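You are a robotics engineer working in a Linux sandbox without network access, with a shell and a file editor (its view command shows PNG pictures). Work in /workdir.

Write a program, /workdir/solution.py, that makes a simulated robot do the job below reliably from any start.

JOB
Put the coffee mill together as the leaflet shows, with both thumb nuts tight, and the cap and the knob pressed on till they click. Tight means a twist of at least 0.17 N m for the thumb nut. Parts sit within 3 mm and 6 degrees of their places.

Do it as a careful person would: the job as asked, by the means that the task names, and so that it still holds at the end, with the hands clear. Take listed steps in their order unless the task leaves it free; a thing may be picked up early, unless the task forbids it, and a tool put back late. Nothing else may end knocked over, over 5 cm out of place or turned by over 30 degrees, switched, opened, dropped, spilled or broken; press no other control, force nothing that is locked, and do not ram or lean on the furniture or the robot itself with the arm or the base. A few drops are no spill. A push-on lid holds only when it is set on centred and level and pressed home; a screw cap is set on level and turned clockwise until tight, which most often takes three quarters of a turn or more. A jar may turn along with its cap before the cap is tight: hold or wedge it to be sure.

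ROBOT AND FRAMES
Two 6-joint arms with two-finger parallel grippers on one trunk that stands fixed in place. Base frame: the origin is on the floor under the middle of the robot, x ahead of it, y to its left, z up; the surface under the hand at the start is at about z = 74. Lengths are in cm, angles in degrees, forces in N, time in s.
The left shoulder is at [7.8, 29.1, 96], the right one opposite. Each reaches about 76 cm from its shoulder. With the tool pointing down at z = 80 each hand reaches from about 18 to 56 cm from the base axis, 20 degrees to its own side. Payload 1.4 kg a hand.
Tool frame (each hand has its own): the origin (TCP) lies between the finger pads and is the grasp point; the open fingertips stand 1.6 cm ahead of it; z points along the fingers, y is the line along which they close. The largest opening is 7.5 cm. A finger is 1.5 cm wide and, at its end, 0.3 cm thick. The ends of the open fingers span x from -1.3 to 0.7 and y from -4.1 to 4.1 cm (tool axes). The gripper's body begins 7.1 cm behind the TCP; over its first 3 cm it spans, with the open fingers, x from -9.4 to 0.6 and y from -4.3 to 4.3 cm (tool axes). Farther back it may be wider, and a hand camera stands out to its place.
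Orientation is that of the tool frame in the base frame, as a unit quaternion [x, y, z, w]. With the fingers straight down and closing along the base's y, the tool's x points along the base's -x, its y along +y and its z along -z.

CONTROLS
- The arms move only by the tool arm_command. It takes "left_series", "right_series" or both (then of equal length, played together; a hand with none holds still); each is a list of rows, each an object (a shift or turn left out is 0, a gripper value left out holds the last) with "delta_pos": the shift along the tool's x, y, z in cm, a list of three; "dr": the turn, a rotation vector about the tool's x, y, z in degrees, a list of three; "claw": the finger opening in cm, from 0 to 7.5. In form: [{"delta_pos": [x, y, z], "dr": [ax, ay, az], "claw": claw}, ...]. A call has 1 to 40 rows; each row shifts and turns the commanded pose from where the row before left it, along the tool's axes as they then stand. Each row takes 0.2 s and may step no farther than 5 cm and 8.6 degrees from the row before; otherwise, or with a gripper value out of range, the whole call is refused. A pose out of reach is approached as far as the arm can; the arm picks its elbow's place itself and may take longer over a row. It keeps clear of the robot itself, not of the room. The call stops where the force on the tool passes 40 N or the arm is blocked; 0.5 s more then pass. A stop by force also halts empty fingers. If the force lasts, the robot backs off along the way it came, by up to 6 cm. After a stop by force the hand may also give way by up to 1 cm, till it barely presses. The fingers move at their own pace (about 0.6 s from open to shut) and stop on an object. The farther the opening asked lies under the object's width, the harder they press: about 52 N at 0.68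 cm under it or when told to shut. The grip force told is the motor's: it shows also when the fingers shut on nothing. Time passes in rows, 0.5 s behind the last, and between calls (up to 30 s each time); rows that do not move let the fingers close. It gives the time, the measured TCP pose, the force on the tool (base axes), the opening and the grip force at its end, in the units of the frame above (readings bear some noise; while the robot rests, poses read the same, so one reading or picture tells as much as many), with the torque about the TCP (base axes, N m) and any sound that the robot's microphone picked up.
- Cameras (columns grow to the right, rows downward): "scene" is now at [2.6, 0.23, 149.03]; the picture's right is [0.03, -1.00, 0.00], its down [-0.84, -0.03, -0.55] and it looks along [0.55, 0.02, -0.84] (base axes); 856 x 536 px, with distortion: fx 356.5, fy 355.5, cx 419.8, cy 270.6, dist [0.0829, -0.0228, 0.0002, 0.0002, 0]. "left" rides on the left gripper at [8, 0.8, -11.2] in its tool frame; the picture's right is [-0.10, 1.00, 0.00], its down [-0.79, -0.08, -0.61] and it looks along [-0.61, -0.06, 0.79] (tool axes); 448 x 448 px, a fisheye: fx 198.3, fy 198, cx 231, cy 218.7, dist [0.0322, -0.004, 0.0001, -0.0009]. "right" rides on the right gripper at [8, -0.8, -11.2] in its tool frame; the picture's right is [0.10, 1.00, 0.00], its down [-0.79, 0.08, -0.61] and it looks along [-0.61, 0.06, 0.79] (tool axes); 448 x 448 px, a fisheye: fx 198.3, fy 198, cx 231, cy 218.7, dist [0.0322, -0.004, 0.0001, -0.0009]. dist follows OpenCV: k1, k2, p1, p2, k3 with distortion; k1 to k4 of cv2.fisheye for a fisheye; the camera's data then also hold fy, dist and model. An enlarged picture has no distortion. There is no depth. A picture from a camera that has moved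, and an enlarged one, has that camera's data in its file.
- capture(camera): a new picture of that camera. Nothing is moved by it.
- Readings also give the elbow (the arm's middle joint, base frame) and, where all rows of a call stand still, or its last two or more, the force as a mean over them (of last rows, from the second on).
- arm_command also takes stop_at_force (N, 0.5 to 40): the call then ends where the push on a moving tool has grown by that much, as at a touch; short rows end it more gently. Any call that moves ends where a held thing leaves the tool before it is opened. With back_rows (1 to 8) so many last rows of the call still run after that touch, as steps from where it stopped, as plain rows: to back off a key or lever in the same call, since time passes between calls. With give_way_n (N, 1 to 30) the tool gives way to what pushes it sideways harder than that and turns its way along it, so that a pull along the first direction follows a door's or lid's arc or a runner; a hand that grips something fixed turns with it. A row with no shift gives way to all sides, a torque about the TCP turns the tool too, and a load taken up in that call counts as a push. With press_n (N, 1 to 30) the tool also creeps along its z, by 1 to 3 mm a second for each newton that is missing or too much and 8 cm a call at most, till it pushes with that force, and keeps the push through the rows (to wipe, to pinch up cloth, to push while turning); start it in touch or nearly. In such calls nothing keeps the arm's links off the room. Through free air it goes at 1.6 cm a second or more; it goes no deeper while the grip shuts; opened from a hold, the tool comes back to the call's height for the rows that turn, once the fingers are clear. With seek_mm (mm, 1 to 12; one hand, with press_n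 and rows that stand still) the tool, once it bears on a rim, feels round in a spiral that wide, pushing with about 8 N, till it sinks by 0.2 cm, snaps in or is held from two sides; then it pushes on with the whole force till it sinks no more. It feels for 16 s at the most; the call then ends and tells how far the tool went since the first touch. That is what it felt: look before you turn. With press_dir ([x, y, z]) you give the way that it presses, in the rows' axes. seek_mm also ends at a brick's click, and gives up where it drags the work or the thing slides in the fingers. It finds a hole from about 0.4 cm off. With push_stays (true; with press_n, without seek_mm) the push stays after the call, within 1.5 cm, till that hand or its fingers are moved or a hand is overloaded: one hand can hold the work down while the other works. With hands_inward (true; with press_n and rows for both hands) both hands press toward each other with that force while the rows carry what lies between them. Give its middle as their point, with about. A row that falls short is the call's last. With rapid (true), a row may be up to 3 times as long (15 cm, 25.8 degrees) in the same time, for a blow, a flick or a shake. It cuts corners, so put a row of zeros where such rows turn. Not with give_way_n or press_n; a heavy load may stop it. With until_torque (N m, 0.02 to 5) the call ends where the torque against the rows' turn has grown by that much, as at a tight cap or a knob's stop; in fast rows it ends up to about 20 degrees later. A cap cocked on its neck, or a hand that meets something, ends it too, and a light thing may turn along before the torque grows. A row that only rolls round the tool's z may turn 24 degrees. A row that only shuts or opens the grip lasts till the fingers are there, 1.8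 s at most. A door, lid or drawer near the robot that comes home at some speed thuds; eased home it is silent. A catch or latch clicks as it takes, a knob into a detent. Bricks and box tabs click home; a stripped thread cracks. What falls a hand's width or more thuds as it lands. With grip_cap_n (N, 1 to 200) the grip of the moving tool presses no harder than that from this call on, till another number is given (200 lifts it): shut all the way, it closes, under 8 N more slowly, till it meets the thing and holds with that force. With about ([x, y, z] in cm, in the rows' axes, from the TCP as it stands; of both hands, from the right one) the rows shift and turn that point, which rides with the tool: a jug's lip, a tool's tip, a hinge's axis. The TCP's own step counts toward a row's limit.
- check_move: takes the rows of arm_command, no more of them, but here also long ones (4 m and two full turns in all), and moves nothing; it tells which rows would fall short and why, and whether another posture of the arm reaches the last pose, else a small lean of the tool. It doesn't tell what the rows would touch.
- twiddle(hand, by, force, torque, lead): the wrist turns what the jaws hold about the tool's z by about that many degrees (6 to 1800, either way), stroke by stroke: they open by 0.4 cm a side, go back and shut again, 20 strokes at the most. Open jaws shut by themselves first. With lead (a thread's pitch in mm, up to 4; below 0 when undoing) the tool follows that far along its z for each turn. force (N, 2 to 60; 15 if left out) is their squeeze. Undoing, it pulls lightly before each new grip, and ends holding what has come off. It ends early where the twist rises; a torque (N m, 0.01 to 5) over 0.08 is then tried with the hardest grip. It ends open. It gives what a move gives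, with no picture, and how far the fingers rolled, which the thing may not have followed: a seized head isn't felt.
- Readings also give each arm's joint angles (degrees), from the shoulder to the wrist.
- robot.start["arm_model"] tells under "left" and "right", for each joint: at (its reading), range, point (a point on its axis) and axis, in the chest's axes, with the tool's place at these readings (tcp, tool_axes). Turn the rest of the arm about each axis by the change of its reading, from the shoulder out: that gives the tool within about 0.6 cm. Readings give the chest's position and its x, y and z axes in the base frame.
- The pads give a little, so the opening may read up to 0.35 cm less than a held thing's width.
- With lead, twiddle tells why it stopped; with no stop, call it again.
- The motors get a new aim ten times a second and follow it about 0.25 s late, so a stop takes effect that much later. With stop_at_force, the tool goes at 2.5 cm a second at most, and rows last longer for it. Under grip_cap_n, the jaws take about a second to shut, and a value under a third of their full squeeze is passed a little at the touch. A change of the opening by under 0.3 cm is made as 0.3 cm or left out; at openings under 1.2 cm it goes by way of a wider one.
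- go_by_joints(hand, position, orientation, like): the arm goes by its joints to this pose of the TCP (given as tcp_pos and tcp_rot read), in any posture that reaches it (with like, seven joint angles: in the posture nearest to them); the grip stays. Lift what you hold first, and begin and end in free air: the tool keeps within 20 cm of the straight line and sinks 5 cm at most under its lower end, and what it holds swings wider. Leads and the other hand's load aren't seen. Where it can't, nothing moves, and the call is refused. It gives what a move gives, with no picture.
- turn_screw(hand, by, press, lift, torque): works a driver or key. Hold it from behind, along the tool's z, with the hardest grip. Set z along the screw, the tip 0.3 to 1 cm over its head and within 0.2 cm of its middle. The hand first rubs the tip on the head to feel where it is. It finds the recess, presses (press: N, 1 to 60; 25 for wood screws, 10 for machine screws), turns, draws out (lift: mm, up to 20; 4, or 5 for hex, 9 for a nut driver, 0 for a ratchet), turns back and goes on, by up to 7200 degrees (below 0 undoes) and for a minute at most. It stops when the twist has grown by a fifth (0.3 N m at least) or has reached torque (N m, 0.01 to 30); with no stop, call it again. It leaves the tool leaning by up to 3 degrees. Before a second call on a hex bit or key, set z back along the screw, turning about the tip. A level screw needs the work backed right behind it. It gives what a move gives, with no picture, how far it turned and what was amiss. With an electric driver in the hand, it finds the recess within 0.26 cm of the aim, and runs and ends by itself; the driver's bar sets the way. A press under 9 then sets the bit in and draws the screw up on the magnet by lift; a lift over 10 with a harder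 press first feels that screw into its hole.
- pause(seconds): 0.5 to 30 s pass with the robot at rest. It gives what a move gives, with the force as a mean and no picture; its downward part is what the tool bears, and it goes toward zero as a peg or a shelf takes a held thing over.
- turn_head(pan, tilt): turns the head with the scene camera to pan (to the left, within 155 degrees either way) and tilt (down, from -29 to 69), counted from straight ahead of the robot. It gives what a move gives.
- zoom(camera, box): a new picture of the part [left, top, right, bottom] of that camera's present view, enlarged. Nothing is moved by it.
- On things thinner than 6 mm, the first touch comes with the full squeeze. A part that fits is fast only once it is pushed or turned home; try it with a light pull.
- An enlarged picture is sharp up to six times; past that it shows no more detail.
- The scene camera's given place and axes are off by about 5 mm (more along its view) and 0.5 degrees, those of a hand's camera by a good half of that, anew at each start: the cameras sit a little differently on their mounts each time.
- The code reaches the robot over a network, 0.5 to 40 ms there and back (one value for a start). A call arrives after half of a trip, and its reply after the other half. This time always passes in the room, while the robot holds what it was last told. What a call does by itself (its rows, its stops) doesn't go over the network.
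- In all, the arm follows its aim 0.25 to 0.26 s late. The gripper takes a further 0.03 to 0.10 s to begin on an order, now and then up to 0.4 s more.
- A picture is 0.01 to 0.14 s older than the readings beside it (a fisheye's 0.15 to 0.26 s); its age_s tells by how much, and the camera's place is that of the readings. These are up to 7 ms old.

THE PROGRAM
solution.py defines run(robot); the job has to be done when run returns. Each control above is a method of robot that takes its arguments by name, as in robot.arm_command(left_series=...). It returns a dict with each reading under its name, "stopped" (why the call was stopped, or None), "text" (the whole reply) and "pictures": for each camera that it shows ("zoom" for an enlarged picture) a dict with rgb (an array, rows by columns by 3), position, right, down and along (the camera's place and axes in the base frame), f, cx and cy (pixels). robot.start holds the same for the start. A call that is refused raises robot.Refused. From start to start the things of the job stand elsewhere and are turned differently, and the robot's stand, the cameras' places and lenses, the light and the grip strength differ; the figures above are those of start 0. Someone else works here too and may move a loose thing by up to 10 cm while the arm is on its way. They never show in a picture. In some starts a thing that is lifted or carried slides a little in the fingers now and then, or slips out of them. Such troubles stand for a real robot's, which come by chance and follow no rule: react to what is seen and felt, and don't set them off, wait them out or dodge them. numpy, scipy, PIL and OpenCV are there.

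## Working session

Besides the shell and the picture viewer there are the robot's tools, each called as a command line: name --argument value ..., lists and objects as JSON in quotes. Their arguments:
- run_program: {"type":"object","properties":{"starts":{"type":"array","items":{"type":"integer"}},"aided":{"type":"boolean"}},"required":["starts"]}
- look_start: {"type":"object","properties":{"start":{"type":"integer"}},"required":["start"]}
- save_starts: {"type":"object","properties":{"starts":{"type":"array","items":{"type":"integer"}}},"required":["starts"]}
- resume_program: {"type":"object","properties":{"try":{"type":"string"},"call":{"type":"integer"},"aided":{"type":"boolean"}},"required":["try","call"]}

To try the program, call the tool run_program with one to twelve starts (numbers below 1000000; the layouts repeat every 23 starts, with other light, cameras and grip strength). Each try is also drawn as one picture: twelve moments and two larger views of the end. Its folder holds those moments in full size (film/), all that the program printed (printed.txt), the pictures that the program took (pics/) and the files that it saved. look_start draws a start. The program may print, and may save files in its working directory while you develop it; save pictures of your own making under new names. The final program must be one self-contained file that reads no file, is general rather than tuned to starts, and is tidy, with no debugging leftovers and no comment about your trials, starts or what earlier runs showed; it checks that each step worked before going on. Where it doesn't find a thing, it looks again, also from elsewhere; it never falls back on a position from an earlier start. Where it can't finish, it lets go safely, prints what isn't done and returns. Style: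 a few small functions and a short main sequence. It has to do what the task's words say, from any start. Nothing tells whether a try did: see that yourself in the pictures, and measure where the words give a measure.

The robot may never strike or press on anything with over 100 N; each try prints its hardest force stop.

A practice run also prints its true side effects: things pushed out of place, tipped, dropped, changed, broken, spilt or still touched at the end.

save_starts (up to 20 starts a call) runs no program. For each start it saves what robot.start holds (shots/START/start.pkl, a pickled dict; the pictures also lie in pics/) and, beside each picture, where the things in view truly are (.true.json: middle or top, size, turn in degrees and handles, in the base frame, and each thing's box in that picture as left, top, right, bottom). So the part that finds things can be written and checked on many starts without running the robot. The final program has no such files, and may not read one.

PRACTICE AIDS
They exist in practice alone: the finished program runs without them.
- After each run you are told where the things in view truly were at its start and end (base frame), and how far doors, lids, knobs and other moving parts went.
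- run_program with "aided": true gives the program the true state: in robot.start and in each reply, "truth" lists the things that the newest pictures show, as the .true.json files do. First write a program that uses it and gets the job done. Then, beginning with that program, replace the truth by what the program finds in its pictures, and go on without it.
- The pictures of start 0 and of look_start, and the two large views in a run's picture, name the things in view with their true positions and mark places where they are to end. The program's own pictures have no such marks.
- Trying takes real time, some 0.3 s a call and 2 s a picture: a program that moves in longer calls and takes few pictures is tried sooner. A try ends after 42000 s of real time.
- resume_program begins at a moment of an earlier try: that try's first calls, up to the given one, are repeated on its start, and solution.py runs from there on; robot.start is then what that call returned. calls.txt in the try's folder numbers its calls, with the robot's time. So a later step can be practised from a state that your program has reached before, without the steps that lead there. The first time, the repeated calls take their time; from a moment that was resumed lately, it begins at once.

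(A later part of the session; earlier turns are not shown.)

```bash
cd /workdir && cat src/a_geom.py src/b_shapes.py src/c_parts.py src/d_fit.py
```

```text
import contextlib
import functools
import heapq
import itertools
import re
from collections import Counter
from dataclasses import dataclass, field

import cv2
import numpy as np
from numpy.linalg import inv, norm
from scipy import ndimage
from scipy.linalg import block_diag
from scipy.spatial import ConvexHull, KDTree
from scipy.spatial.transform import Rotation

# ---------------------------------------------------------------- poses (4 x 4, cm and degrees)

TABLE = 74.0


class Trouble(Exception):
    """A step did not go as it should."""


def shift(x=0.0, y=0.0, z=0.0):
    pose = np.eye(4)
    pose[:3, 3] = x, y, z
    return pose


def turn(x=0.0, y=0.0, z=0.0):
    pose = np.eye(4)
    pose[:3, :3] = cv2.Rodrigues(np.radians([x, y, z]))[0]
    return pose


def place(pose):
    return pose[:3, 3].copy()


def rotvec(pose):
    return Rotation.from_matrix(pose[:3, :3]).as_rotvec(degrees=True)


def carry(pose, points):
    return np.asarray(points, float) @ pose[:3, :3].T + pose[:3, 3]


def nudged(pose, change):
    """The pose shifted by change[:3] and turned on the spot by change[3:], in the outer axes."""
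    return shift(*(place(pose) + change[:3])) @ turn(*change[3:]) @ shift(*-place(pose)) @ pose


def gap(start, end):
    """The change that takes one pose to the other."""
    return np.r_[place(end) - place(start), rotvec(end @ inv(start))]


def lever(arm):
    """Turns a change of pose at one point into the change at a point that is fixed to it."""
    return np.block([[np.eye(3), np.radians(np.cross(np.eye(3), arm)).T], [np.zeros((3, 3)), np.eye(3)]])


def bearing(vector):
    return np.degrees(np.arctan2(vector[1], vector[0]))


def yaw(pose):
    return bearing(pose[:, 0])


def tilt(pose):
    return np.degrees(np.arccos(np.clip(pose[2, 2], -1, 1)))


def standing(x, y, angle=0.0):
    return shift(x, y, TABLE) @ turn(z=angle)


def wrap(angle, period=360.0):
    return (angle + period / 2) % period - period / 2


# ---------------------------------------------------------------- the arms' kinematics

SHOULDER = {"left": np.array([6.0, 30.0, 96.0]), "right": np.array([6.0, -30.0, 96.0])}
UPPER_ARM, FOREARM, FOREARM_KINK, WRIST_LINK = 26.4, 25.224, 13.8, 7.4
WRIST_TO_TCP = shift(4.4, 0, 16.63)
LOWEST, HIGHEST = np.array([[-120, -40, 28, -88, -88, -118], [120, 118, 170, 85, 88, 118]])
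ERRORS = {side: np.zeros(12) for side in SHOULDER}  # of the six joint readings and the shoulder's pose; learnt by looking


def footing(side, as_told):
    """An arm's joint offsets and its shoulder's pose: the true ones, or those that the robot reckons with."""
    errors = ERRORS[side] * (not as_told)
    return errors[:6], shift(*SHOULDER[side] + errors[6:9]) @ turn(*errors[9:])


def joint_frames(side, q, as_told=False):
    """The frames of the six joints, and last the tool's."""
    offsets, shoulder = footing(side, as_told)
    q = q + offsets
    links = [shoulder @ turn(z=q[0]), shift(x=2) @ turn(y=q[1]),
             shift(z=UPPER_ARM) @ turn(y=q[2] - FOREARM_KINK), shift(z=FOREARM) @ turn(y=q[3] + FOREARM_KINK),
             shift(z=WRIST_LINK) @ turn(x=q[4]), turn(z=q[5]), WRIST_TO_TCP]
    return list(itertools.accumulate(links, np.matmul))


def tool_pose(side, q, as_told=False):
    return joint_frames(side, q, as_told)[-1]


def joints(side, poses, as_told=False):
    """The joint angles for one or many tool poses; for one out of reach, the elbow is just past its range."""
    offsets, shoulder = footing(side, as_told)
    poses, straightest = inv(shoulder) @ poses, 1 if as_told else 0.97
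    x, y, z = np.moveaxis(poses[..., :3, :] @ inv(WRIST_TO_TCP)[:, 3], -1, 0)
    swing, (along, across, upward) = np.arctan2(y, x), np.moveaxis(poses[..., :3, :3], (-2, -1), (0, 1))
    ahead, aside = np.cos(swing) * along + np.sin(swing) * across, np.cos(swing) * across - np.sin(swing) * along
    pitch = np.arctan2(ahead[2], upward[2]) % (2 * np.pi)
    out, up = np.hypot(x, y) - 2 - WRIST_LINK * np.sin(pitch), z - WRIST_LINK * np.cos(pitch)
    bend = np.arccos(np.clip((out**2 + up**2 - UPPER_ARM**2 - FOREARM**2) / (2 * UPPER_ARM * FOREARM), -1, straightest))
    lift = np.arctan2(out, up) - np.arctan2(FOREARM * np.sin(bend), UPPER_ARM + FOREARM * np.cos(bend))
    angles = [swing, lift, bend, pitch - lift - bend, -np.arcsin(aside[2].clip(-1, 1)), np.arctan2(aside[0], aside[1])]
    return np.degrees(np.stack(angles, -1)) + [0, 0, FOREARM_KINK, -FOREARM_KINK, 0, 0] - offsets


def jacobian(side, q):
    """The tool's shift (cm) and turn (degrees) for one degree of each joint."""
    *frames, tool = joint_frames(side, q)
    axes = np.array([frame[:3, k] for frame, k in zip(frames, (2, 1, 1, 1, 0, 2))])
    levers = place(tool) - [place(frame) for frame in frames]
    return np.c_[np.radians(np.cross(axes, levers)), axes].T


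def hand_pose(point, heading, lean):
    """The tool with its fingertips at a point, closing level, and leaning from straight down towards a heading."""
    return shift(*point) @ turn(z=heading) @ turn(y=180 - lean) @ shift(z=-1.6)


def outward(side, point):
    return bearing(np.asarray(point)[:2] - SHOULDER[side][:2])


# ---------------------------------------------------------------- shapes; a model is a list of (shape, pose)


def spaced(start, end, step):
    count = int(norm(end - start) / step + 0.613)
    return start + np.outer((np.arange(count) + 0.5) / max(count, 1), end - start)


class Turned:
    """A solid of revolution about z. Its (radius, z) corners run from the bottom inside, out, up and back in."""

    def __init__(self, corners, soft=()):
        self.start = np.array(corners, float) + np.outer(np.arange(len(corners)), [0, 1e-4])
        self.end = np.roll(self.start, -1, axis=0)
        self.normal = (self.end - self.start) @ [[0, -1], [1, 0]]
        self.sharp = ~np.isin(np.arange(len(corners)), soft)
        angles = np.linspace(0, 2 * np.pi, 12, endpoint=False)
        self.corners = np.array([(r * np.cos(a), r * np.sin(a), z) for r, z in corners for a in angles])
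        self.pieces = [self.corners[12 * k:12 * k + 24] for k in np.flatnonzero(self.normal[:, 0] > 0.02)]

    def edges(self, eye, step):
        """Rows of point and direction along the creases and the outline that face the eye."""
        found, away, side = [], norm(eye[:2]), np.arctan2(eye[1], eye[0])
        for k, (r, z) in enumerate(self.start):
            angles = np.linspace(0, 2 * np.pi, int(2 * np.pi * r / step), endpoint=False)
            cos, sin, one = np.cos(angles + side), np.sin(angles + side), np.ones(len(angles))
            before, after = self.normal[[k - 1, k]] @ [away * np.cos(angles) - r, (eye[2] - z) * one] > 0
            found.append(np.c_[r * cos, r * sin, z * one, -sin, cos, 0 * one][(before != after) | after & self.sharp[k]])
            graze = (r - (eye[2] - z) * self.normal[k, 1] / self.normal[k, 0]) / away
            if abs(graze) < 1 and self.normal[k, 0] > 0.01:
                for angle in side + np.arccos(graze), side - np.arccos(graze):
                    lift = np.array([[np.cos(angle), np.sin(angle), 0], [0, 0, 1]])
                    points = spaced(self.start[k] @ lift, self.end[k] @ lift, step)
                    found.append(np.c_[points, 0 * points + (self.end[k] - self.start[k]) @ lift])
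        return np.vstack(found)

    def surface(self, step):
        profile = np.vstack([self.start, *(spaced(a, b, step) for a, b in zip(self.start, self.end))])
        return np.array([(r * np.cos(a), r * np.sin(a), z) for r, z in profile
                         for a in np.arange(0, 2 * np.pi, step / (r + 0.2))])

    def hides(self, points, rays):
        """Whether each ray, from its point on, passes through the surface."""
        (r0, z0), (r1, z1) = self.start.T[:, :, None], self.end.T[:, :, None]
        slope = (r1 - r0) / (z1 - z0)
        radius, growth = r0 + slope * (points[:, 2] - z0), slope * rays[:, 2]
        a = (rays[:, :2]**2).sum(1) - growth**2
        b = (rays[:, :2] * points[:, :2]).sum(1) - radius * growth
        square = b**2 - a * ((points[:, :2]**2).sum(1) - radius**2)
        way = (-b + np.multiply.outer([-1, 1], np.sqrt(np.abs(square)))) / a
        z = points[:, 2] + way * rays[:, 2]
        return ((square > 0) & (way > 0) & ((z - z0) * (z - z1) <= 0)).any((0, 1))


class Block:
    """A convex solid, given by its corners."""

    def __init__(self, corners):
        self.corners = np.array(corners, float)
        hull, self.pieces = ConvexHull(self.corners), [self.corners]
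        self.planes, self.faces = hull.equations, self.corners[hull.simplices]
        self.creases = [(i, j, self.corners[np.delete(hull.simplices[i], k)])
                        for (i, k), j in np.ndenumerate(hull.neighbors)
                        if i < j and self.planes[i, :3] @ self.planes[j, :3] < 0.99]

    def edges(self, eye, step):
        found, facing = [np.zeros((0, 6))], self.planes @ np.r_[eye, 1] > 0
        for i, j, (start, end) in self.creases:
            if facing[i] or facing[j]:
                points = spaced(start, end, step)
                found.append(np.hstack([points, 0 * points + end - start]))
        return np.vstack(found)

    def surface(self, step):
        count = int(norm(np.ptp(self.corners, axis=0)) / step) + 1
        shares = np.array([(i, j, count - i - j) for i in range(count + 1) for j in range(count + 1 - i)]) / count
        return (shares @ self.faces).reshape(-1, 3)

    def hides(self, points, rays):
        closing = rays @ self.planes[:, :3].T + 1e-12
        way = -(points @ self.planes[:, :3].T + self.planes[:, 3]) / closing
        return np.where(closing < 0, way, 0).max(1).clip(0) < np.where(closing > 0, way, np.inf).min(1)


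def turned(corners, soft=(), x=0.0, y=0.0):
    return [(Turned(corners, soft), shift(x, y))]


def tube(inner, outer, bottom, top, x=0.0, y=0.0):
    return turned([(inner, bottom), (outer, bottom), (outer, top), (inner, top)], x=x, y=y)


def box(xs, ys, zs):
    return [(Block(list(itertools.product(xs, ys, zs))), np.eye(4))]


def posed(model, pose):
    return [(shape, pose @ local) for shape, local in model]


def in_sight(points, eye, shapes):
    """The numbers of the points that no shape hides from the eye."""
    numbers = np.arange(len(points))
    for shape, pose in shapes:
        rays = (eye - points[numbers]) / norm(eye - points[numbers], axis=1)[:, None]
        numbers = numbers[~shape.hides(carry(inv(pose), points[numbers] + 0.05 * rays), rays @ pose[:3, :3])]
    return numbers


def outline(model, eye, step, others=()):
    """Points and directions along those edges of a model that neither it nor the others hide."""
    rows = [(shape.edges(carry(inv(pose), eye), step), pose) for shape, pose in model]
    points = np.vstack([carry(pose, row[:, :3]) for row, pose in rows])
    directions = np.vstack([row[:, 3:] @ pose[:3, :3].T for row, pose in rows])
    seen = in_sight(points, eye, [*model, *others])
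    return points[seen], directions[seen] / norm(directions[seen], axis=1)[:, None]


def corners(model):
    return np.vstack([carry(pose, shape.corners) for shape, pose in model])


def surface(model, step=0.6):
    """Points all over a model, about a step apart."""
    points = np.vstack([carry(pose, shape.surface(step)) for shape, pose in model])
    return points[np.unique(np.round(points / (0.7 * step)), axis=0, return_index=True)[1]]


def clearance(blocks, pose, points):
    """How far the nearest point stays from a model of blocks at a pose; 3 cm at the most."""
    points, least = carry(inv(pose), points), 3.0
    for block, local in blocks:
        own = carry(inv(local), points)
        own = own[((own > block.corners.min(0) - least) & (own < block.corners.max(0) + least)).all(1)]
        least = (own @ block.planes[:, :3].T + block.planes[:, 3]).max(1).min(initial=least)
    return least


# ---------------------------------------------------------------- the parts, each standing on z = 0

DECK = 9.7
STUD = [(0, DECK), (0.285, DECK), (0.285, 11.36), (0.22, 11.5), (0, 11.5)]
MODEL = {
    "case": box((-6.6, 6.6), (-6.6, 6.6), (8.57, DECK)) + box((-6.77, 6.77), (-6.77, 6.77), (0.4, 1.13))
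    + box((-5.8, 5.8), (-5.8, 5.8), (5.28, 8.57)) + box((-5.8, -2.9), (-5.8, 5.8), (1.13, 5.28))
    + box((2.9, 5.8), (-5.8, 5.8), (1.13, 5.28)) + box((-5.7, 5.7), (4.2, 5.8), (1.13, 5.28))
    + box((-2.5, 2.5), (-5.81, -5.5), (6.07, 7.67)) + turned([(2.35, DECK), (0, DECK + 0.01)])
    + turned(STUD, [2], 5, 5) + turned(STUD, [2], -5, -5),
    "holder": box((-3, 3), (-3, 3), (0, 2)),
    "shaft": turned([(0, 0), (0.3, 0), (0.3, 1), (0.8, 1), (0.8, 2.6), (1.3, 2.6), (1.3, 3.05), (0.55, 5.13),
                     (0.445, 5.13), (0.445, 11.2), (0, 11.2)], [6]) + box((-0.29, 0.29), (-0.29, 0.29), (11.2, 12.45))
    + turned([(0, 12.45), (0.245, 12.45), (0.245, 13.3), (0.16, 13.4), (0, 13.4)], [2]),
    "ring": turned([(1.635, 0), (1.92, 0), (2.016, 0.12), (2.016, 2.8), (1.635, 2.8), (1.2, 1.4)], [0, 1, 5]),
    "hopper": turned([(1.6, 0), (2.5, 0), (2.5, 1.25), (3.593, 2.99), (3.593, 4.6), (3.287, 4.6), (3.287, 2.99),
                      (1.6, 1.25)], [0, 2, 3, 6, 7])
    + turned([(0.484, 3), (0.947, 3), (0.947, 4), (0.484, 4)], [0, 1])
    + box((2.3, 8.167), (-1.09, 1.09), (0, 0.36)) + turned([(0.378, 0.36), (0, 0.37)], x=7.08)
    + box((-8.167, -2.3), (-1.09, 1.09), (0, 0.36)) + turned([(0.378, 0.36), (0, 0.37)], x=-7.08),
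    "nut": turned([(0.326, 0), (0.73, 0), (0.73, 0.41), (1.209, 0.41), (1.209, 1.39), (0.326, 1.39)], [0]),
    "lid": turned([(0.505, 0), (2.9, 0), (2.9, 0.28), (3.504, 0.28), (3.504, 0.706), (1.198, 0.706), (1.198, 1.71),
                   (0.505, 1.71)], [0]),
    "spacer": turned([(0.479, 0), (0.896, 0), (0.896, 1.02), (0.479, 1.02)], [0]),
    "crank": box((-0.887, 0.887), (-0.887, 0.887), (0, 1.136)) + box((-0.344, 0.344), (-0.344, 0.344), (0.8, 1.138))
    + box((0.7, 7.4), (-0.576, 0.576), (0.04, 0.713))
    + turned([(0, 0), (1.087, 0), (1.087, 0.88), (0.29, 0.88), (0.29, 1.98), (0.21, 2.08), (0, 2.08)], [4], x=8.21),
    "cap": turned([(0, 0), (0.785, 0), (0.785, 1.096), (0.71, 1.452), (0.333, 1.772), (0, 1.772)], [3, 4]),
    "knob": turned([(0, 0), (0.775, 0), (0.993, 0.873), (1.446, 1.955), (1.446, 2.829), (0.897, 3.436), (0, 3.436)], [2, 3]),
    "drawer": box((-2.745, 2.745), (-3.9, 6.06), (0, 3.6)) + box((-2.415, 2.415), (-3.34, 5.73), (3.3, 3.602))
    + box((-3.145, 3.145), (-4.28, -3.67), (0.06, 4.29)) + posed(tube(0, 0.87, 5.2, 6.06), shift(z=2.08) @ turn(x=90)),
    "leaflet": posed(box((0, 0.1), (-21, 21), (0, 29.7)), turn(y=33)),
}
SURFACE = {kind: surface(model, 1.5 if kind == "leaflet" else 0.6) for kind, model in MODEL.items()}
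FALLS = {"shaft": [turn(y=96)], "ring": [turn(y=90)], "nut": [turn(y=90), turn(y=180)], "spacer": [turn(y=90)],
         "crank": [turn(x=90), turn(x=-90)], "cap": [turn(y=90)], "knob": [turn(y=71)]}  # how a part may lie after a slip


def at_rest(kind, pose):
    """A part that is turned like this, moved till it rests on z = 0 with its middle over the origin."""
    own = carry(pose, corners(MODEL[kind]))
    return shift(*-own.min(0) - np.ptp(own, axis=0) * [0.5, 0.5, 0]) @ pose


def rests(kind, fallen=True):
    """The ways in which a part can rest on the table."""
    return [at_rest(kind, pose) for pose in [np.eye(4)] * (kind != "shaft") + FALLS.get(kind, []) * fallen]


@dataclass(eq=False)
class Thing:
    """A part at a pose, with the parts that are mounted on it; their poses are in its frame."""
    kind: str
    pose: np.ndarray
    parts: list = field(default_factory=list)

    @property
    def model(self):
        return MODEL[self.kind] + [shape for part in self.parts for shape in part.shapes]

    @property
    def shapes(self):
        return posed(self.model, self.pose)

    @property
    def points(self):
        return carry(self.pose, np.vstack([SURFACE[self.kind], *(part.points for part in self.parts)]))

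    @property
    def middle(self):
        return (corners(self.shapes).min(0) + corners(self.shapes).max(0)) / 2

    def count(self, kind):
        return sum(part.kind == kind for part in self.parts)

    def part(self, kind):
        return [part for part in self.parts if part.kind == kind][-1]


def lying(thing):
    return bool(tilt(thing.pose) > 45)


def points_of(things, *left_out):
    return np.vstack([np.zeros((0, 3))] + [thing.points for thing in things if thing not in left_out])


FINGER = [(1.6, -0.557, 0.626, 0, 0.291), (-1.014, -2.636, 0.624, 0.048, 0.739), (-6, -7.5, 0.696, 0.401, 2.744)]
PALM = box((-9.4, 0.6), (-4.3, 4.3), (-10.1, -6.5))
GRIPPER = (box((-9.4, 0.7), (-4.5, 4.5), (-10.1, -6.2)) + box((-8.4, -0.4), (-4, 4), (-22, -10.1))
           + box((0, 10.3), (-2.2, 2.2), (-13.7, -10)))
FOREARM_SHAPE, WRIST_SHAPE = box((-4, 4), (-4, 4), (0, FOREARM + 3)), box((-4, 4), (-4, 4), (0, WRIST_LINK + 3))


def fingers(width):
    """The fingers in the tool's frame, from their cross-sections: z, x from, x to, y from, y to."""
    return [(Block([(x, side * (width / 2 + y), cut[0]) for cut in cuts for x in cut[1:3] for y in cut[3:]]), np.eye(4))
            for side in (1, -1) for cuts in zip(FINGER, FINGER[1:])]


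# ---------------------------------------------------------------- fitting a model to the edges in pictures


def camera_pose(data):
    return np.r_[np.c_[data["right"], data["down"], data["along"], data["position"]], [[0, 0, 0, 1]]]


class Picture:
    """A picture without distortion, and the pose of its camera."""

    def __init__(self, data, pose=None):
        self.rgb, self.f, self.centre = data["rgb"], data["f"], np.array([data["cx"], data["cy"]])
        self.pose = camera_pose(data) if pose is None else pose
        self.size = np.array(self.rgb.shape[1::-1])
        self.smooth = cv2.GaussianBlur(self.rgb.astype(np.float32), (0, 0), 0.8)
        self.grain = max(0.4, np.median(norm(self.smooth[::5, 2::5] - self.smooth[::5, :-2:5], axis=2)) / 2)

    def pixels(self, points):
        local = (points - self.pose[:3, 3]) @ self.pose[:3, :3]
        return self.centre + self.f * local[..., :2] / np.maximum(local[..., 2:], 0.1)

    def on_level(self, pixels, z):
        rays = (np.asarray(pixels) - self.centre) / self.f @ self.pose[:3, :2].T + self.pose[:3, 2]
        return place(self.pose) + rays * (z - self.pose[2, 3]) / rays[..., 2:]

    def scale(self, point):
        return self.f / max(carry(inv(self.pose), point)[2], 1.0)

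    def trace(self, model, pose, others, step):
        """A model's edge pixels, their normals, and how the pixels move with a change of the pose."""
        points, directions = outline(posed(model, pose), place(self.pose), step / self.scale(place(pose)), others)
        pixels = self.pixels(points)
        inside = ((pixels > 2) & (pixels < self.size - 3)).all(1)
        points, directions, pixels = points[inside], directions[inside], pixels[inside]
        normals = (self.pixels(points + 1e-3 * directions) - pixels) @ [[0, 1], [-1, 0]]
        moves = [axis + 0 * points for axis in np.eye(3)] + [np.cross(np.radians(axis), points - place(pose)) for axis in np.eye(3)]
        flow = np.stack([self.pixels(points + 1e-3 * move) - pixels for move in moves], -1) * 1e3
        return pixels, normals / (norm(normals, axis=1)[:, None] + 1e-12), flow

    def edges_across(self, pixels, normals, reach):
        """Offsets and strengths (0 to 1) of the picture's edges along each normal."""
        offsets = np.arange(-reach - 4.0, reach + 5)
        spots = (pixels[:, None, None] + normals[:, None, None] * offsets[:, None]
                 + (normals @ [[0, 1], [-1, 0]])[:, None, None] * np.linspace(-3, 3, 5)[:, None, None])
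        strips = cv2.remap(self.smooth, spots.reshape(len(pixels), -1, 2).astype(np.float32), None, cv2.INTER_CUBIC,
                           borderMode=cv2.BORDER_REPLICATE).reshape(len(pixels), 5, -1, 3)
        across = norm(np.gradient(strips.mean(1), axis=1), axis=2)
        along = norm(strips[:, 3:].mean(1) - strips[:, :2].mean(1), axis=2)[:, 4:-4] / 4.5
        before, here, after = across[:, 3:-5], across[:, 4:-4], across[:, 5:-3]
        clear = (here - 2 * along - 0.5 * np.minimum(across[:, 1:-7], across[:, 7:-1]) - 0.3 * self.grain).clip(0)
        strength = ((here > before) & (here >= after)) * clear / (clear + 1.5 * self.grain)
        return offsets[4:-4] + 0.5 * (after - before) / (2 * here - before - after).clip(1e-3), strength

    def edge_maps(self, low, high, cell):
        """For eight directions, how edgy each cell of a part of the picture is."""
        fine = max(1.0, cell / 3)
        size = np.maximum(((high - low) / fine).astype(int), 8)
        part = cv2.warpAffine(cv2.GaussianBlur(self.smooth, (0, 0), 0.7 * fine), np.c_[np.eye(2), -low] / fine,
                              tuple(size), borderMode=cv2.BORDER_REPLICATE)
        down, right = np.gradient(part, axis=(0, 1))
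        angles = np.arange(8, dtype=np.float32) * np.pi / 8
        steep = np.array([norm(right * np.cos(a) + down * np.sin(a), axis=2) for a in angles])
        clear = (steep - 2 * np.roll(steep, 4, 0) - ndimage.grey_opening(steep, (1, 7, 7)) - 0.5 * self.grain).clip(0)
        return clear / (clear + 1.0 + self.grain), fine


def search(model, pose, picture, spread, others=()):
    """The rough pose, within about twice the spread, at which most of a model's edges show in the picture."""
    size = np.ptp(picture.pixels(corners(posed(model, pose))), axis=0).clip(20, 500).mean()
    pixels, normals, flow = picture.trace(model, pose, others, max(2.0, size / 25))
    if len(pixels) < 10:
        return pose
    margin = (2.5 * norm(flow * spread, axis=2).max(0) + 0.1 * size).clip(0, 250)
    low, cell = (pixels.min(0) - margin).clip(0), max(1.0, size / 70)
    maps, fine = picture.edge_maps(low, np.minimum(pixels.max(0) + margin, picture.size), cell)
    layers = np.round(np.arctan2(normals[:, 1], normals[:, 0]) * 8 / np.pi).astype(int) % 8
    stir = np.einsum("nki,nkj->ij", flow * spread, flow * spread) / len(pixels)
    random, best = np.random.default_rng(0), np.zeros((1, 6))
    for wander, slack in (1e3, 4), (4, 2), (2, 1), (1, 0.5):
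        width = 2 * int(slack * cell / fine * 0.6) + 1
        wide = ndimage.uniform_filter(ndimage.maximum_filter(maps, (1, width, width)), (1, width, width))
        wide -= 0.7 * ndimage.uniform_filter(wide, (1, 4 * width + 9, 4 * width + 9))
        steps = random.multivariate_normal(np.zeros(6), inv(np.eye(6) + 4 * stir / (wander * cell)**2), 4000)
        tries = np.r_[best, np.resize(best, steps.shape) + steps * (1 if wander > 4 else 0.7)]
        spots = ((pixels - low)[:, :, None] + flow * spread @ tries.T) / fine + 0.5
        rows, columns = spots[:, 1].clip(0, wide.shape[1] - 1).astype(int), spots[:, 0].clip(0, wide.shape[2] - 1).astype(int)
        scores = wide[layers[:, None], rows, columns].mean(0) - 0.002 * (tries**2).sum(1)
        best = tries[np.argsort(-scores)[:int(20 * slack)]]
    return nudged(pose, best[0] * spread)


@dataclass
class Fit:
    pose: np.ndarray
    share: float  # of the model's edge points that were found in the picture
    count: int = 0
    doubt: np.ndarray = None  # the pose's covariance


def refine(model, pose, pictures, spread, others=(), expected=None, reach=6):
    """Draws a model's edges onto the pictures'."""
    expected, share = pose if expected is None else expected, 0.0
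    stiffness = np.diag(np.maximum(spread, 1e-4)**-2.0)
    for blurs in np.geomspace(reach / 2, 0.7, 18).reshape(3, 6):
        traces = [(picture, *picture.trace(model, pose, others, 4)) for picture in pictures]
        found = [(*picture.edges_across(pixels, normals, reach), np.einsum("nk,nkj->nj", normals, flow))
                 for picture, pixels, normals, flow in traces if len(pixels) > 5]
        if not found:
            return Fit(pose, 0.0)
        offsets, strength, slopes = (np.vstack(column) for column in zip(*found))
        change, pull = np.zeros(6), gap(pose, expected)
        for blur in np.repeat(blurs, 3):
            miss = offsets - (slopes @ change)[:, None]
            weights = strength * np.exp(-0.5 * (miss / blur)**2)
            weights /= weights.sum(1, keepdims=True) + 0.25
            normal = 0.3 * slopes.T * weights.sum(1) @ slopes + stiffness
            change = np.linalg.solve(normal, 0.3 * slopes.T @ (weights * offsets).sum(1) + stiffness @ pull)
        pose, share = nudged(pose, change), (2 * strength * np.exp(-0.5 * miss**2)).max(1).clip(0, 1).mean()
    return Fit(pose, float(share), len(offsets), inv(normal) * len(offsets) / 40)


def locate(model, pose, picture, spread, others=()):
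    spread = np.asarray(spread, float)
    return refine(model, search(model, pose, picture, spread, others), [picture], spread, others, pose)
```

```bash
cd /workdir && cat src/e_arm.py src/g_find.py
```

```text
# ---------------------------------------------------------------- cameras and arms

STIFFNESS = np.array([60, 68, 70, 14, 5, 3.5])  # of each joint, N m a radian
SHAKE = np.array([0.4, 1, -1.2, 0.6, 0.6, 0.7])  # degrees that free each joint from its friction
DRIFT = np.diag([0.05] * 6 + [0.02] * 6 + [0.08, 0.08, 0.05, 0.05, 0.05, 0.2])**2  # of the errors and a thing between looks
LEAST_SHARE = 0.45


def zoom(robot, camera, pose, points):
    """An enlarged picture that takes in the points, from a camera that is at the pose."""
    lens, local = robot.start["pictures"][camera], carry(inv(pose), points)
    size, flat = np.array(lens["rgb"].shape[1::-1]), (local[:, :2] / local[:, 2:].clip(1)).clip(-1.2, 1.2)
    height = size[1] * max((np.ptp(flat, axis=0) / size).max(), 1 / (6 * lens["f"]))
    ends = (flat.min(0) + flat.max(0)) / 2 + [[0, -height / 2], [0, height / 2]]
    aside = norm(ends, axis=1)[:, None]
    out = np.arctan(aside) if lens.get("model") == "fisheye" else aside
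    pixels = [lens["cx"], lens["cy"]] + lens["f"] * ends * (out + lens["dist"][0] * out**3) / aside
    part = np.r_[(pixels.min(0) - [8, 0]).clip(0, size - 16), (pixels.max(0) + [8, 0]).clip(16, size)]
    return robot.zoom(camera=camera, box=part.tolist())["pictures"]["zoom"]


def around(points, margin):
    return (np.reshape(points, (-1, 1, 3)) + margin * np.r_[np.eye(3), -np.eye(3)]).reshape(-1, 3)


def line(start, end, step):
    """Poses from after the start to the end, at most a step (cm) or twice as many degrees apart."""
    change = gap(start, end)
    count = int(max(norm(change[:3]), norm(change[3:]) / 2) / step) + 1
    return [nudged(start, change * (k + 1) / count) for k in range(count)]


def shaken(postures, first, last):
    """The postures with a shake that goes from one strength to another."""
    return [q + SHAKE * (-1)**k * size for k, (q, size) in enumerate(zip(postures, np.linspace(first, last, len(postures))))]


class Arm:
    """An arm that learns from its camera how far its readings are off."""

    def __init__(self, robot, side, heard):
        self.robot, self.side, self.heard = robot, side, heard
        self.hold(None)
        self.read(robot.start)
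        self.aim = tool_pose(side, self.angles, as_told=True)
        self.mount = inv(self.aim) @ camera_pose(robot.start["pictures"][side])
        ERRORS[side], ties = np.zeros(12), np.eye(12)
        ties[6:9, :6] = -jacobian(side, joints(side, hand_pose(SHOULDER[side] + [40, 0, -12], 0, 0)))[:3]
        self.doubt = ties @ np.diag([1, 0.6, 0.7, 3.5, 2.5, 2, 0.4, 0.4, 0.4, 0.2, 0.8, 0.1])**2 @ ties.T

    def hold(self, load, origin=None, errand=None):
        """Notes the part in the fingers, where it stood, and its home on the mill. Only an empty hand's sag is known."""
        self.load, self.origin, self.errand = load, origin, errand
        self.sag, self.samples = np.zeros(6), 0 if load else 3

    def read(self, reply):
        pose = shift(*reply[self.side + "_tcp_pos"])
        pose[:3, :3] = Rotation.from_quat(reply[self.side + "_tcp_rot"]).as_matrix()
        self.angles, self.width = joints(self.side, pose, as_told=True), reply[self.side + "_grip_width"]

    @property
    def pose(self):
        return tool_pose(self.side, self.angles)

    def play(self, postures, claw=None, **options):
        """Sets the fingers, then aims the joints at one posture a row. Gives the robot's reply."""
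        rows = [] if claw is None else [{"claw": float(np.clip(claw, 0, 7.5))}]
        for angles in postures:
            for pose in line(self.aim, tool_pose(self.side, angles, as_told=True), 4.25):
                step = inv(self.aim) @ pose  # the robot takes it to two decimals
                rows.append({"delta_pos": place(step).round(2).tolist(), "dr": rotvec(step).round(2).tolist()})
                self.aim = self.aim @ shift(*rows[-1]["delta_pos"]) @ turn(*rows[-1]["dr"])
        for first in range(0, len(rows), 40):
            reply = self.robot.arm_command(**{self.side + "_series": rows[first:first + 40]}, **options)
            self.read(reply)
            self.heard.update(re.findall(r"\w+", reply["text"].partition("heard:")[2].partition("\n")[0]))
            if reply["stopped"] or "out of reach" in reply["text"]:
                self.relax()
                break
        if self.load and ("left the tool" in reply["text"] or self.width < 0.03):
            kind = self.load.kind
            self.hold(None)
            raise Trouble(f"the {kind} slipped out of the fingers")
        return reply

    def relax(self):
        """Aims the arm at where it is."""
        self.aim, self.sag = tool_pose(self.side, self.angles, as_told=True), np.zeros(6)
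        with contextlib.suppress(self.robot.Refused):
            self.read(self.robot.go_by_joints(hand=self.side, position=place(self.aim).tolist(),
                                              orientation=Rotation.from_matrix(self.aim[:3, :3]).as_quat().tolist()))

    def posture(self, pose, force=(0, 0, 0), at=(0, 0, 0)):
        """What to aim the joints at, to be at a pose and push with a force (N) at a point in the tool's frame."""
        angles = joints(self.side, pose)
        torques = np.degrees((lever(pose[:3, :3] @ at) @ jacobian(self.side, angles))[:3].T @ force) / 100
        return angles + self.sag + np.degrees(torques / STIFFNESS)

    def follow(self, poses, force=(0, 0, 0), at=(0, 0, 0), **options):
        return self.play([self.posture(pose, force, at) for pose in [*poses, poses[-1]]], **options)

    def move(self, goal, step=1.0, **options):
        return self.follow(line(self.pose, goal, step), **options)

    def ease(self, goal):
        """Goes to a pose close by, with a dying shake that keeps the joints from sticking short of it."""
        *way, last = (self.posture(pose) for pose in line(self.pose, goal, 0.4))
        self.play(shaken(way[::-1], -0.6, -0.6)[::-1] + shaken([last] * 7, 0.9, 0.2) + [last] * 2)

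    def settle(self, goal, within=0.08):
        """Goes exactly to a pose in free air, and learns on the way how the arm sags."""
        before, self.samples = self.sag, min(self.samples, 3)
        for _ in range(4):
            self.ease(goal)
            miss, self.samples = norm(gap(self.pose, goal)[:3] * [1, 1, 0.7]), self.samples + 1
            self.sag = (self.sag + (joints(self.side, goal) - self.angles) * max(1 / self.samples, miss / (miss + 0.4))).clip(-4, 4)
            if miss < within:
                return
        if miss > 0.45:
            self.sag = before
            raise Trouble("the hand did not get to its place")

    def grip(self, width, force=200):
        self.play([joints(self.side, self.aim, as_told=True)], claw=width, grip_cap_n=force)

    def let_go(self):
        self.hold(None)
        self.follow([self.pose], claw=self.width + 1)

    @contextlib.contextmanager
    def leaving(self, way):
        """Whatever happens at the work, the hand then goes off straight, by this way from where it began."""
        start, width = self.pose, None if self.load else self.width
        try:
            yield
        finally:
            along = way / norm(way)
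            self.move(shift(*along * (along @ (place(start) + way - place(self.pose)))) @ self.pose, 0.8,
                      claw=None if self.load else width)

    def hand(self):
        return posed(fingers(self.width) + PALM + (self.load.shapes if self.load else []), self.pose)

    def picture(self, points):
        return Picture(zoom(self.robot, self.side, self.pose @ self.mount, points), self.pose @ self.mount)

    def find_fingers(self):
        """Learns where the camera sits on the hand."""
        picture = self.picture(around(carry(self.pose, [[0, -4, 0], [0, 4, 0]]), 1.2))
        fit = locate(fingers(self.width), self.pose, picture, [0.35, 0.35, 0.35, 0.25, 0.25, 0.25])
        self.mount = inv(fit.pose) @ picture.pose

    def see(self, thing, spread, others, focus):
        """Where a thing, expected within a spread of its pose, shows in a picture of the focus or else in a wider one."""
        fits = []
        for spread, margin in (np.asarray(spread), 0.4), (2.5 * np.asarray(spread) + [0.2, 0.2, 0.1, 0, 0, 1], 2.2):
            picture = self.picture(around(focus, margin + 2 * spread[:2].max()))
            fit = locate(thing.model, thing.pose, picture, spread, others)
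            if spread[:3].max() > 0.9:
                fit = locate(thing.model, fit.pose, picture, spread / 2, others)
            fit = refine(thing.model, fit.pose, [picture], spread + [1, 1, 1, 3, 3, 3], others, reach=3)
            if fit.count > 0.5 * len(picture.trace(thing.model, thing.pose, others, 4)[0]):
                fits.append(fit)
                if fit.share > LEAST_SHARE + 0.15:
                    break
        best = max(fits, key=lambda fit: fit.share, default=None)
        if not best or best.share < LEAST_SHARE:
            raise Trouble(f"the {thing.kind} is not where it should be")
        return fits[0] if norm(gap(fits[0].pose, best.pose) * [1, 1, 1, 0.03, 0.03, 0]) < 0.25 else best

    def see_load(self, others):
        """Learns how the load lies in the fingers."""
        load = Thing(self.load.kind, self.pose @ self.load.pose)
        others = others + posed(fingers(self.width), self.pose)
        self.load.pose = inv(self.pose) @ self.see(load, [0.15, 0.15, 0.15, 2, 2, 2], others, corners(load.shapes)).pose

    def expect(self, spread):
        """Begins to watch a new thing, whose pose is known within a spread."""
        self.doubt = block_diag(self.doubt[:12, :12], np.diag(spread)**2)

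    def watch(self, thing, others, focus):
        """Looks at a thing, and corrects its pose and the arm's errors together (a Kalman filter)."""
        middle, size = (focus.min(0) + focus.max(0)) / 2, np.ptp(focus, axis=0)
        own = lever(middle - place(thing.pose))
        slopes = np.c_[lever(middle - place(self.pose)) @ jacobian(self.side, self.angles),
                       lever(middle - SHOULDER[self.side]), -own]
        self.doubt = self.doubt + DRIFT
        expected = slopes @ self.doubt @ slopes.T
        seen = self.see(thing, np.sqrt(np.diag(expected)) + [0.05, 0.05, 0.05, 0.1, 0.1, 0.3], others + self.hand(), focus)
        depth = (middle - place(self.pose @ self.mount)) * (0.002 + 0.015 / size.max())
        noise = block_diag((0.02 + 0.003 * norm(middle - place(self.pose)))**2 * np.eye(3) + np.outer(depth, depth),
                           np.diag(0.1 + 20 / np.array([size.max(), size.max(), size[:2].max()])**2)**2)
        noise, surprise = noise + own @ seen.doubt @ own.T, own @ gap(seen.pose, thing.pose)
        if surprise @ inv(expected + noise) @ surprise > 50:  # the thing has been moved
            self.doubt[12:, 12:] += np.diag(gap(seen.pose, thing.pose) * [3, 3, 0, 0, 0, 3])**2
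        gain = self.doubt @ slopes.T @ inv(slopes @ self.doubt @ slopes.T + noise)
        change = gain @ surprise
        self.doubt = self.doubt - gain @ slopes @ self.doubt
        ERRORS[self.side], thing.pose = ERRORS[self.side] + change[:12], nudged(thing.pose, change[12:])


# ---------------------------------------------------------------- finding things on the table


def overview(robot, skew, table):
    """A view of the whole table, put together from six enlarged pictures of the head's camera."""
    def enlarge(points):
        part = zoom(robot, "scene", skew @ pose, points)
        return Picture(part, skew @ camera_pose(part))

    robot.turn_head(pan=0, tilt=58)
    pose = camera_pose(robot.capture(camera="scene")["pictures"]["scene"])
    whole = {"rgb": np.zeros((840, 2020, 3), np.uint8), "f": 1000, "cx": 1010, "cy": 430}
    for x, y in itertools.product((-0.66, 0.66, 0), (-0.21, 0.19)):
        tile = zoom(robot, "scene", pose, carry(pose, [[x, y - 0.235, 1], [x, y + 0.235, 1]]))
        warp = lens_matrix(whole) @ (inv(pose) @ camera_pose(tile))[:3, :3] @ inv(lens_matrix(tile))
        cv2.warpPerspective(tile["rgb"], warp, (2020, 840), whole["rgb"], borderMode=cv2.BORDER_TRANSPARENT)
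    return View(Picture(whole, skew @ pose), enlarge, table)


def lens_matrix(data):
    return np.array([[data["f"], 0, data["cx"]], [0, data["f"], data["cy"]], [0, 0, 1]])


def silhouette(picture, shapes, low=(0, 0), size=None):
    """The pixels that the shapes cover, in the whole picture or in a part of it."""
    canvas = np.zeros((picture.size if size is None else size)[::-1], np.uint8)
    for shape, pose in shapes:
        for piece in shape.pieces:
            pixels = 8 * (picture.pixels(carry(pose, piece)) - low)
            cv2.fillConvexPoly(canvas, cv2.convexHull(pixels.astype(np.int32)), 1, shift=3)
    return canvas


def disc(radius):
    return cv2.getStructuringElement(cv2.MORPH_ELLIPSE, (2 * radius + 1,) * 2)


def opened(mask, radius):
    return cv2.morphologyEx(np.uint8(mask), cv2.MORPH_OPEN, disc(radius))


def closed(mask, radius):
    return cv2.morphologyEx(np.uint8(mask), cv2.MORPH_CLOSE, disc(radius))


class Table:
    """The table's top: the smallest rectangle around some points on it."""

    def __init__(self, points):
        self.sides = ConvexHull(cv2.boxPoints(cv2.minAreaRect(np.float32(points)))).equations

    def margin(self, spots):
        return -(np.asarray(spots) @ self.sides[:, :2].T + self.sides[:, 2]).max(-1)


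TINTS = {"case": (0.53, 0.3, -0.7), "lid": (0.56, 0.35, -0.8), "drawer": (0.3, 0.36, -0.45), "holder": (0.22, 0.35, -0.2),
         "knob": (0.22, 0.35, 0), "hopper": (0.36, 0.78, -0.85), "nut": (0.37, 0.82, -0.9), "cap": (0.3, 0.7, -0.75),
         "ring": (0.02, 0, -1.1), "crank": (0.02, 0, -1.35), "shaft": (0.04, 0, -0.7), "spacer": (0.06, 0.1, -0.4),
         "leaflet": (0, 0, 0.3)}  # against the table, as logarithms: red over green, green over blue, and brightness
FOUND = 0.48  # the least rating
TURNS = {"case": range(0, 90, 8), "holder": range(0, 90, 10), "hopper": range(0, 180, 8), "crank": range(0, 360, 8),
         "drawer": range(0, 360, 10), "leaflet": range(-70, 71, 10)}


class View:
    """A picture of the table, with masks of the coloured things, the grey things and the print on it."""

    def __init__(self, picture, enlarge, table=None):
        self.picture, self.enlarge, self.hidden = picture, enlarge, []
        self.tints = np.log(picture.smooth + 5) @ np.float32([[1, 0, 1 / 3], [-1, 1, 1 / 3], [0, -1, 1 / 3]])
        spots = picture.on_level(np.moveaxis(np.indices(picture.size[::-1])[::-1], 0, -1), TABLE)[..., :2]
        ahead, warmth, light = (np.abs(spots - [48, 0]) < [22, 40]).all(-1), self.tints[..., :2].sum(-1), self.tints[..., 2]
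        plain = (steps(light, 0.8) < 0.018) & (steps(warmth, 2) < 0.012)
        warmth -= np.median(warmth[ahead & plain & (warmth < 0.6)])
        regions = cv2.connectedComponents(opened(plain & (np.abs(cv2.blur(warmth, (7, 7))) < 0.11), 5))[1]
        sizes = np.bincount(regions[ahead], minlength=2)[1:]
        self.table = table or Table(spots[np.isin(regions, 1 + np.flatnonzero(sizes >= 0.15 * sizes.max()))])
        self.open = np.float32(self.table.margin(spots[::4, ::4]) > -1.5).repeat(4, 0).repeat(4, 1) * (spots[..., 0] > STAND_FRONT + 1.6)
        dark, coloured = cv2.morphologyEx(light, cv2.MORPH_CLOSE, np.ones((70, 70))) - light > 0.9, warmth > 0.42
        grey = closed(dark | (steps(light, 0.8) > 0.04), 4) & ~coloured
        self.masks = {kind: coloured if tint[0] > 0.1 else grey for kind, tint in TINTS.items()}
        self.masks["leaflet"] = opened(closed((steps(light, 0.8) > 0.025) | coloured, 30) * self.open, 50)

    def marks(self, kind):
        """For each pixel: 1 if it may show such a thing, -1 if not, and 0 if it is hidden or off the table."""
        return np.where(self.masks[kind], self.open, -self.open)

    def hide(self, shapes):
        self.open *= 1 - cv2.dilate(silhouette(self.picture, shapes), disc(3))
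        self.hidden += shapes

    def stencil(self, thing):
        """Where a thing's box begins in the picture, the pixels of it that the thing covers, and a band around them."""
        pixels = self.picture.pixels(corners(thing.shapes)).clip(-200, self.picture.size + 50)
        low, high = np.array([pixels.min(0) - 12, pixels.max(0) + 12], int)
        away = cv2.distanceTransform(1 - silhouette(self.picture, thing.shapes, low, high - low), cv2.DIST_L2, 3)
        return low, away == 0, (away > 2) & (away < 11)

    def match(self, thing, marks, reach):
        """Shifts a thing within a reach (pixels) to where its shape suits the marks best, and gives the score."""
        low, inside, band = self.stencil(thing)
        weights = np.float32(inside - band * min(1.0, inside.sum() / (band.sum() + 1)))
        scores = cv2.matchTemplate(cut(marks, low - reach, np.add(inside.shape[::-1], 2 * reach)), weights, cv2.TM_CCORR)
        middle = corners(thing.shapes).mean(0)
        moved = self.picture.on_level(self.picture.pixels(middle) + cv2.minMaxLoc(scores)[3] - reach, middle[2])
        thing.pose = shift(*moved - middle) @ thing.pose
        return scores.max() / min(inside.sum() + 1, 30000)

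    def rate(self, thing):
        """Fits a thing to the edges, and tells how well (up to 1) its edges, its shape and its colour agree."""
        marks = self.marks(thing.kind)
        self.match(thing, marks, 10)
        spread = [1, 1, 0.1, 1, 1, 3] if thing.kind == "leaflet" else [0.3, 0.3, 0.02, 0.1, 0.1, 5]
        fit = locate(thing.model, thing.pose, self.picture, spread, self.hidden)
        thing.pose = fit.pose
        low, inside, band = self.stencil(thing)
        tints, shown, marks = (cut(image, low, inside.shape[::-1]) for image in (self.tints, self.open, marks))
        own, beside = inside & (shown > 0), band & (marks < 0)
        if own.sum() <= 0.3 * inside.sum() or not beside.any():
            return 0
        off = np.median(tints[own], axis=0) - np.median(tints[beside], axis=0) - TINTS[thing.kind]
        shape = (marks[inside].mean() - marks[band].mean()) / 2 * (inside.sum() / own.sum())**0.5
        return (fit.share + shape) / 2 - np.sum((off * [1.6, 0.8, 0.25])**2)

    def candidates(self, kind, rest):
        """Rated things of a kind, at rest in one way, from the patches of marks that look most like that."""
        def good_turns(spot, size=(0, 0)):
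            things = [Thing(kind, standing(*spot[:2], angle) @ rest) for angle in turns]
            reach = np.maximum(size, max(self.stencil(things[0])[1].shape)) // 2
            return leading([(self.match(thing, marks, reach), thing) for thing in things], 0.2)

        marks, turns, found = self.marks(kind), ROUND if tilt(rest) else TURNS.get(kind, [0]), []
        for left, top, width, height, area in cv2.connectedComponentsWithStats(opened(marks > 0, 2))[2][1:]:
            spot = self.picture.on_level([left + width / 2, top + height / 2], TABLE + Thing(kind, rest).middle[2])
            if area > 0.15 * self.stencil(Thing(kind, standing(*spot[:2]) @ rest))[1].sum():
                found.append(good_turns(spot, [width, height])[0])
        things = [thing for _, rough in leading(found, 0.6)[:4] for _, thing in good_turns(place(rough.pose @ inv(rest)))]
        return [(self.rate(thing), thing) for thing in things]

    def look_closer(self, thing, doubted):
        """A part in that one of its ways to rest which explains the most edges in an enlarged picture; or None."""
        picture = self.enlarge(around(corners(thing.shapes), 1.5))
        fits = [locate(thing.model, standing(*thing.middle[:2], angle) @ rest, picture, [0.5, 0.5, 0.02, 0.1, 0.1, 10], self.hidden)
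                for rest in rests(thing.kind) for angle in ROUND[::2]]
        best = max(fits, key=lambda fit: fit.count * (fit.share - LEAST_SHARE - distrust(Thing(thing.kind, fit.pose), doubted) / 3))
        return Thing(thing.kind, best.pose) if best.share > LEAST_SHARE + 0.05 else None


def leading(scored, within):
    """Those pairs of a score and a thing that come within so much of the best, the best first."""
    scored = sorted(scored, key=lambda pair: -pair[0])
    return [pair for pair in scored if pair[0] > scored[0][0] - within]


def cut(image, low, size):
    return cv2.warpAffine(image, np.c_[np.eye(2), -low], tuple(size))


def steps(image, blur):
    """How steeply an image changes at its sharp edges; soft shadows count for little."""
    steep = np.hypot(*np.gradient(cv2.GaussianBlur(image, (0, 0), blur)))
    return cv2.morphologyEx(steep, cv2.MORPH_TOPHAT, disc(int(3 + 2 * blur)))


def alike(thing, other):
    change = inv(thing.pose) @ other.pose
    turned_by = norm(rotvec(change)) if thing.kind in TURNS else tilt(change)
    return thing.kind == other.kind and norm(place(change)) < 1.2 and turned_by < 45


def overlap(thing, other):
    return KDTree(other.points).query(thing.points)[0].mean() < 1.2


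def distrust(thing, doubted):
    return 0.03 * lying(thing) + 0.12 * sum(alike(thing, other) for other in doubted)


def find(view, kinds, fallen=False, known=(), doubted=()):
    """The best-rated things of these kinds in a view, which then hides them. Known things stay unless better ones show."""
    rated = [(score - distrust(thing, doubted), thing) for kind in sorted(set(kinds)) for rest in rests(kind, fallen)[:2]
             for score, thing in view.candidates(kind, rest)]
    found, checked, kinds = [], {kind: [] for kind in kinds}, list(kinds)
    for score, thing in leading(rated + [(FOUND + 0.12, thing) for thing in known], 1):
        if score < FOUND or thing.kind not in kinds or any(overlap(thing, other) for other in found + checked[thing.kind]):
            continue
        same = next((other for other in known if alike(thing, other)), None)
        if same:
            thing, same.pose = same, same.pose if lying(same) else thing.pose
        elif fallen and thing.kind in FALLS:
            checked[thing.kind].append(thing)
            thing = view.look_closer(thing, doubted)
        if thing:
            found.append(thing)
            kinds.remove(thing.kind)
            view.hide(thing.shapes)
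    return found


def face_case(case, pictures):
    """Gives the case the quarter turn with which its edges and its yellow name plate suit the pictures best."""
    def support(angle, picture):
        fit = locate(case.model, case.pose @ turn(z=angle), picture, [0.5, 0.5, 0.5, 0.5, 0.5, 2])
        points = carry(fit.pose, [(x, -5.82, z) for x in np.linspace(-2, 2, 9) for z in (6.4, 5.6)])
        pixels = picture.pixels(points).astype(int)
        if len(in_sight(points, place(picture.pose), posed(case.model, fit.pose))) < len(points) or (pixels % picture.size != pixels).any():
            return fit.count * (fit.share - 0.4)
        plate, wood = np.median((np.log(picture.smooth[pixels[:, 1], pixels[:, 0]] + 5) @ [-1, 2, -1]).reshape(-1, 2), axis=0)
        return fit.count * (fit.share - 0.4 + np.clip(plate - wood - 0.35, -0.1, 0.3))

    case.pose = case.pose @ turn(z=max(ROUND[::6], key=lambda angle: sum(support(angle, picture) for picture in pictures)))
```

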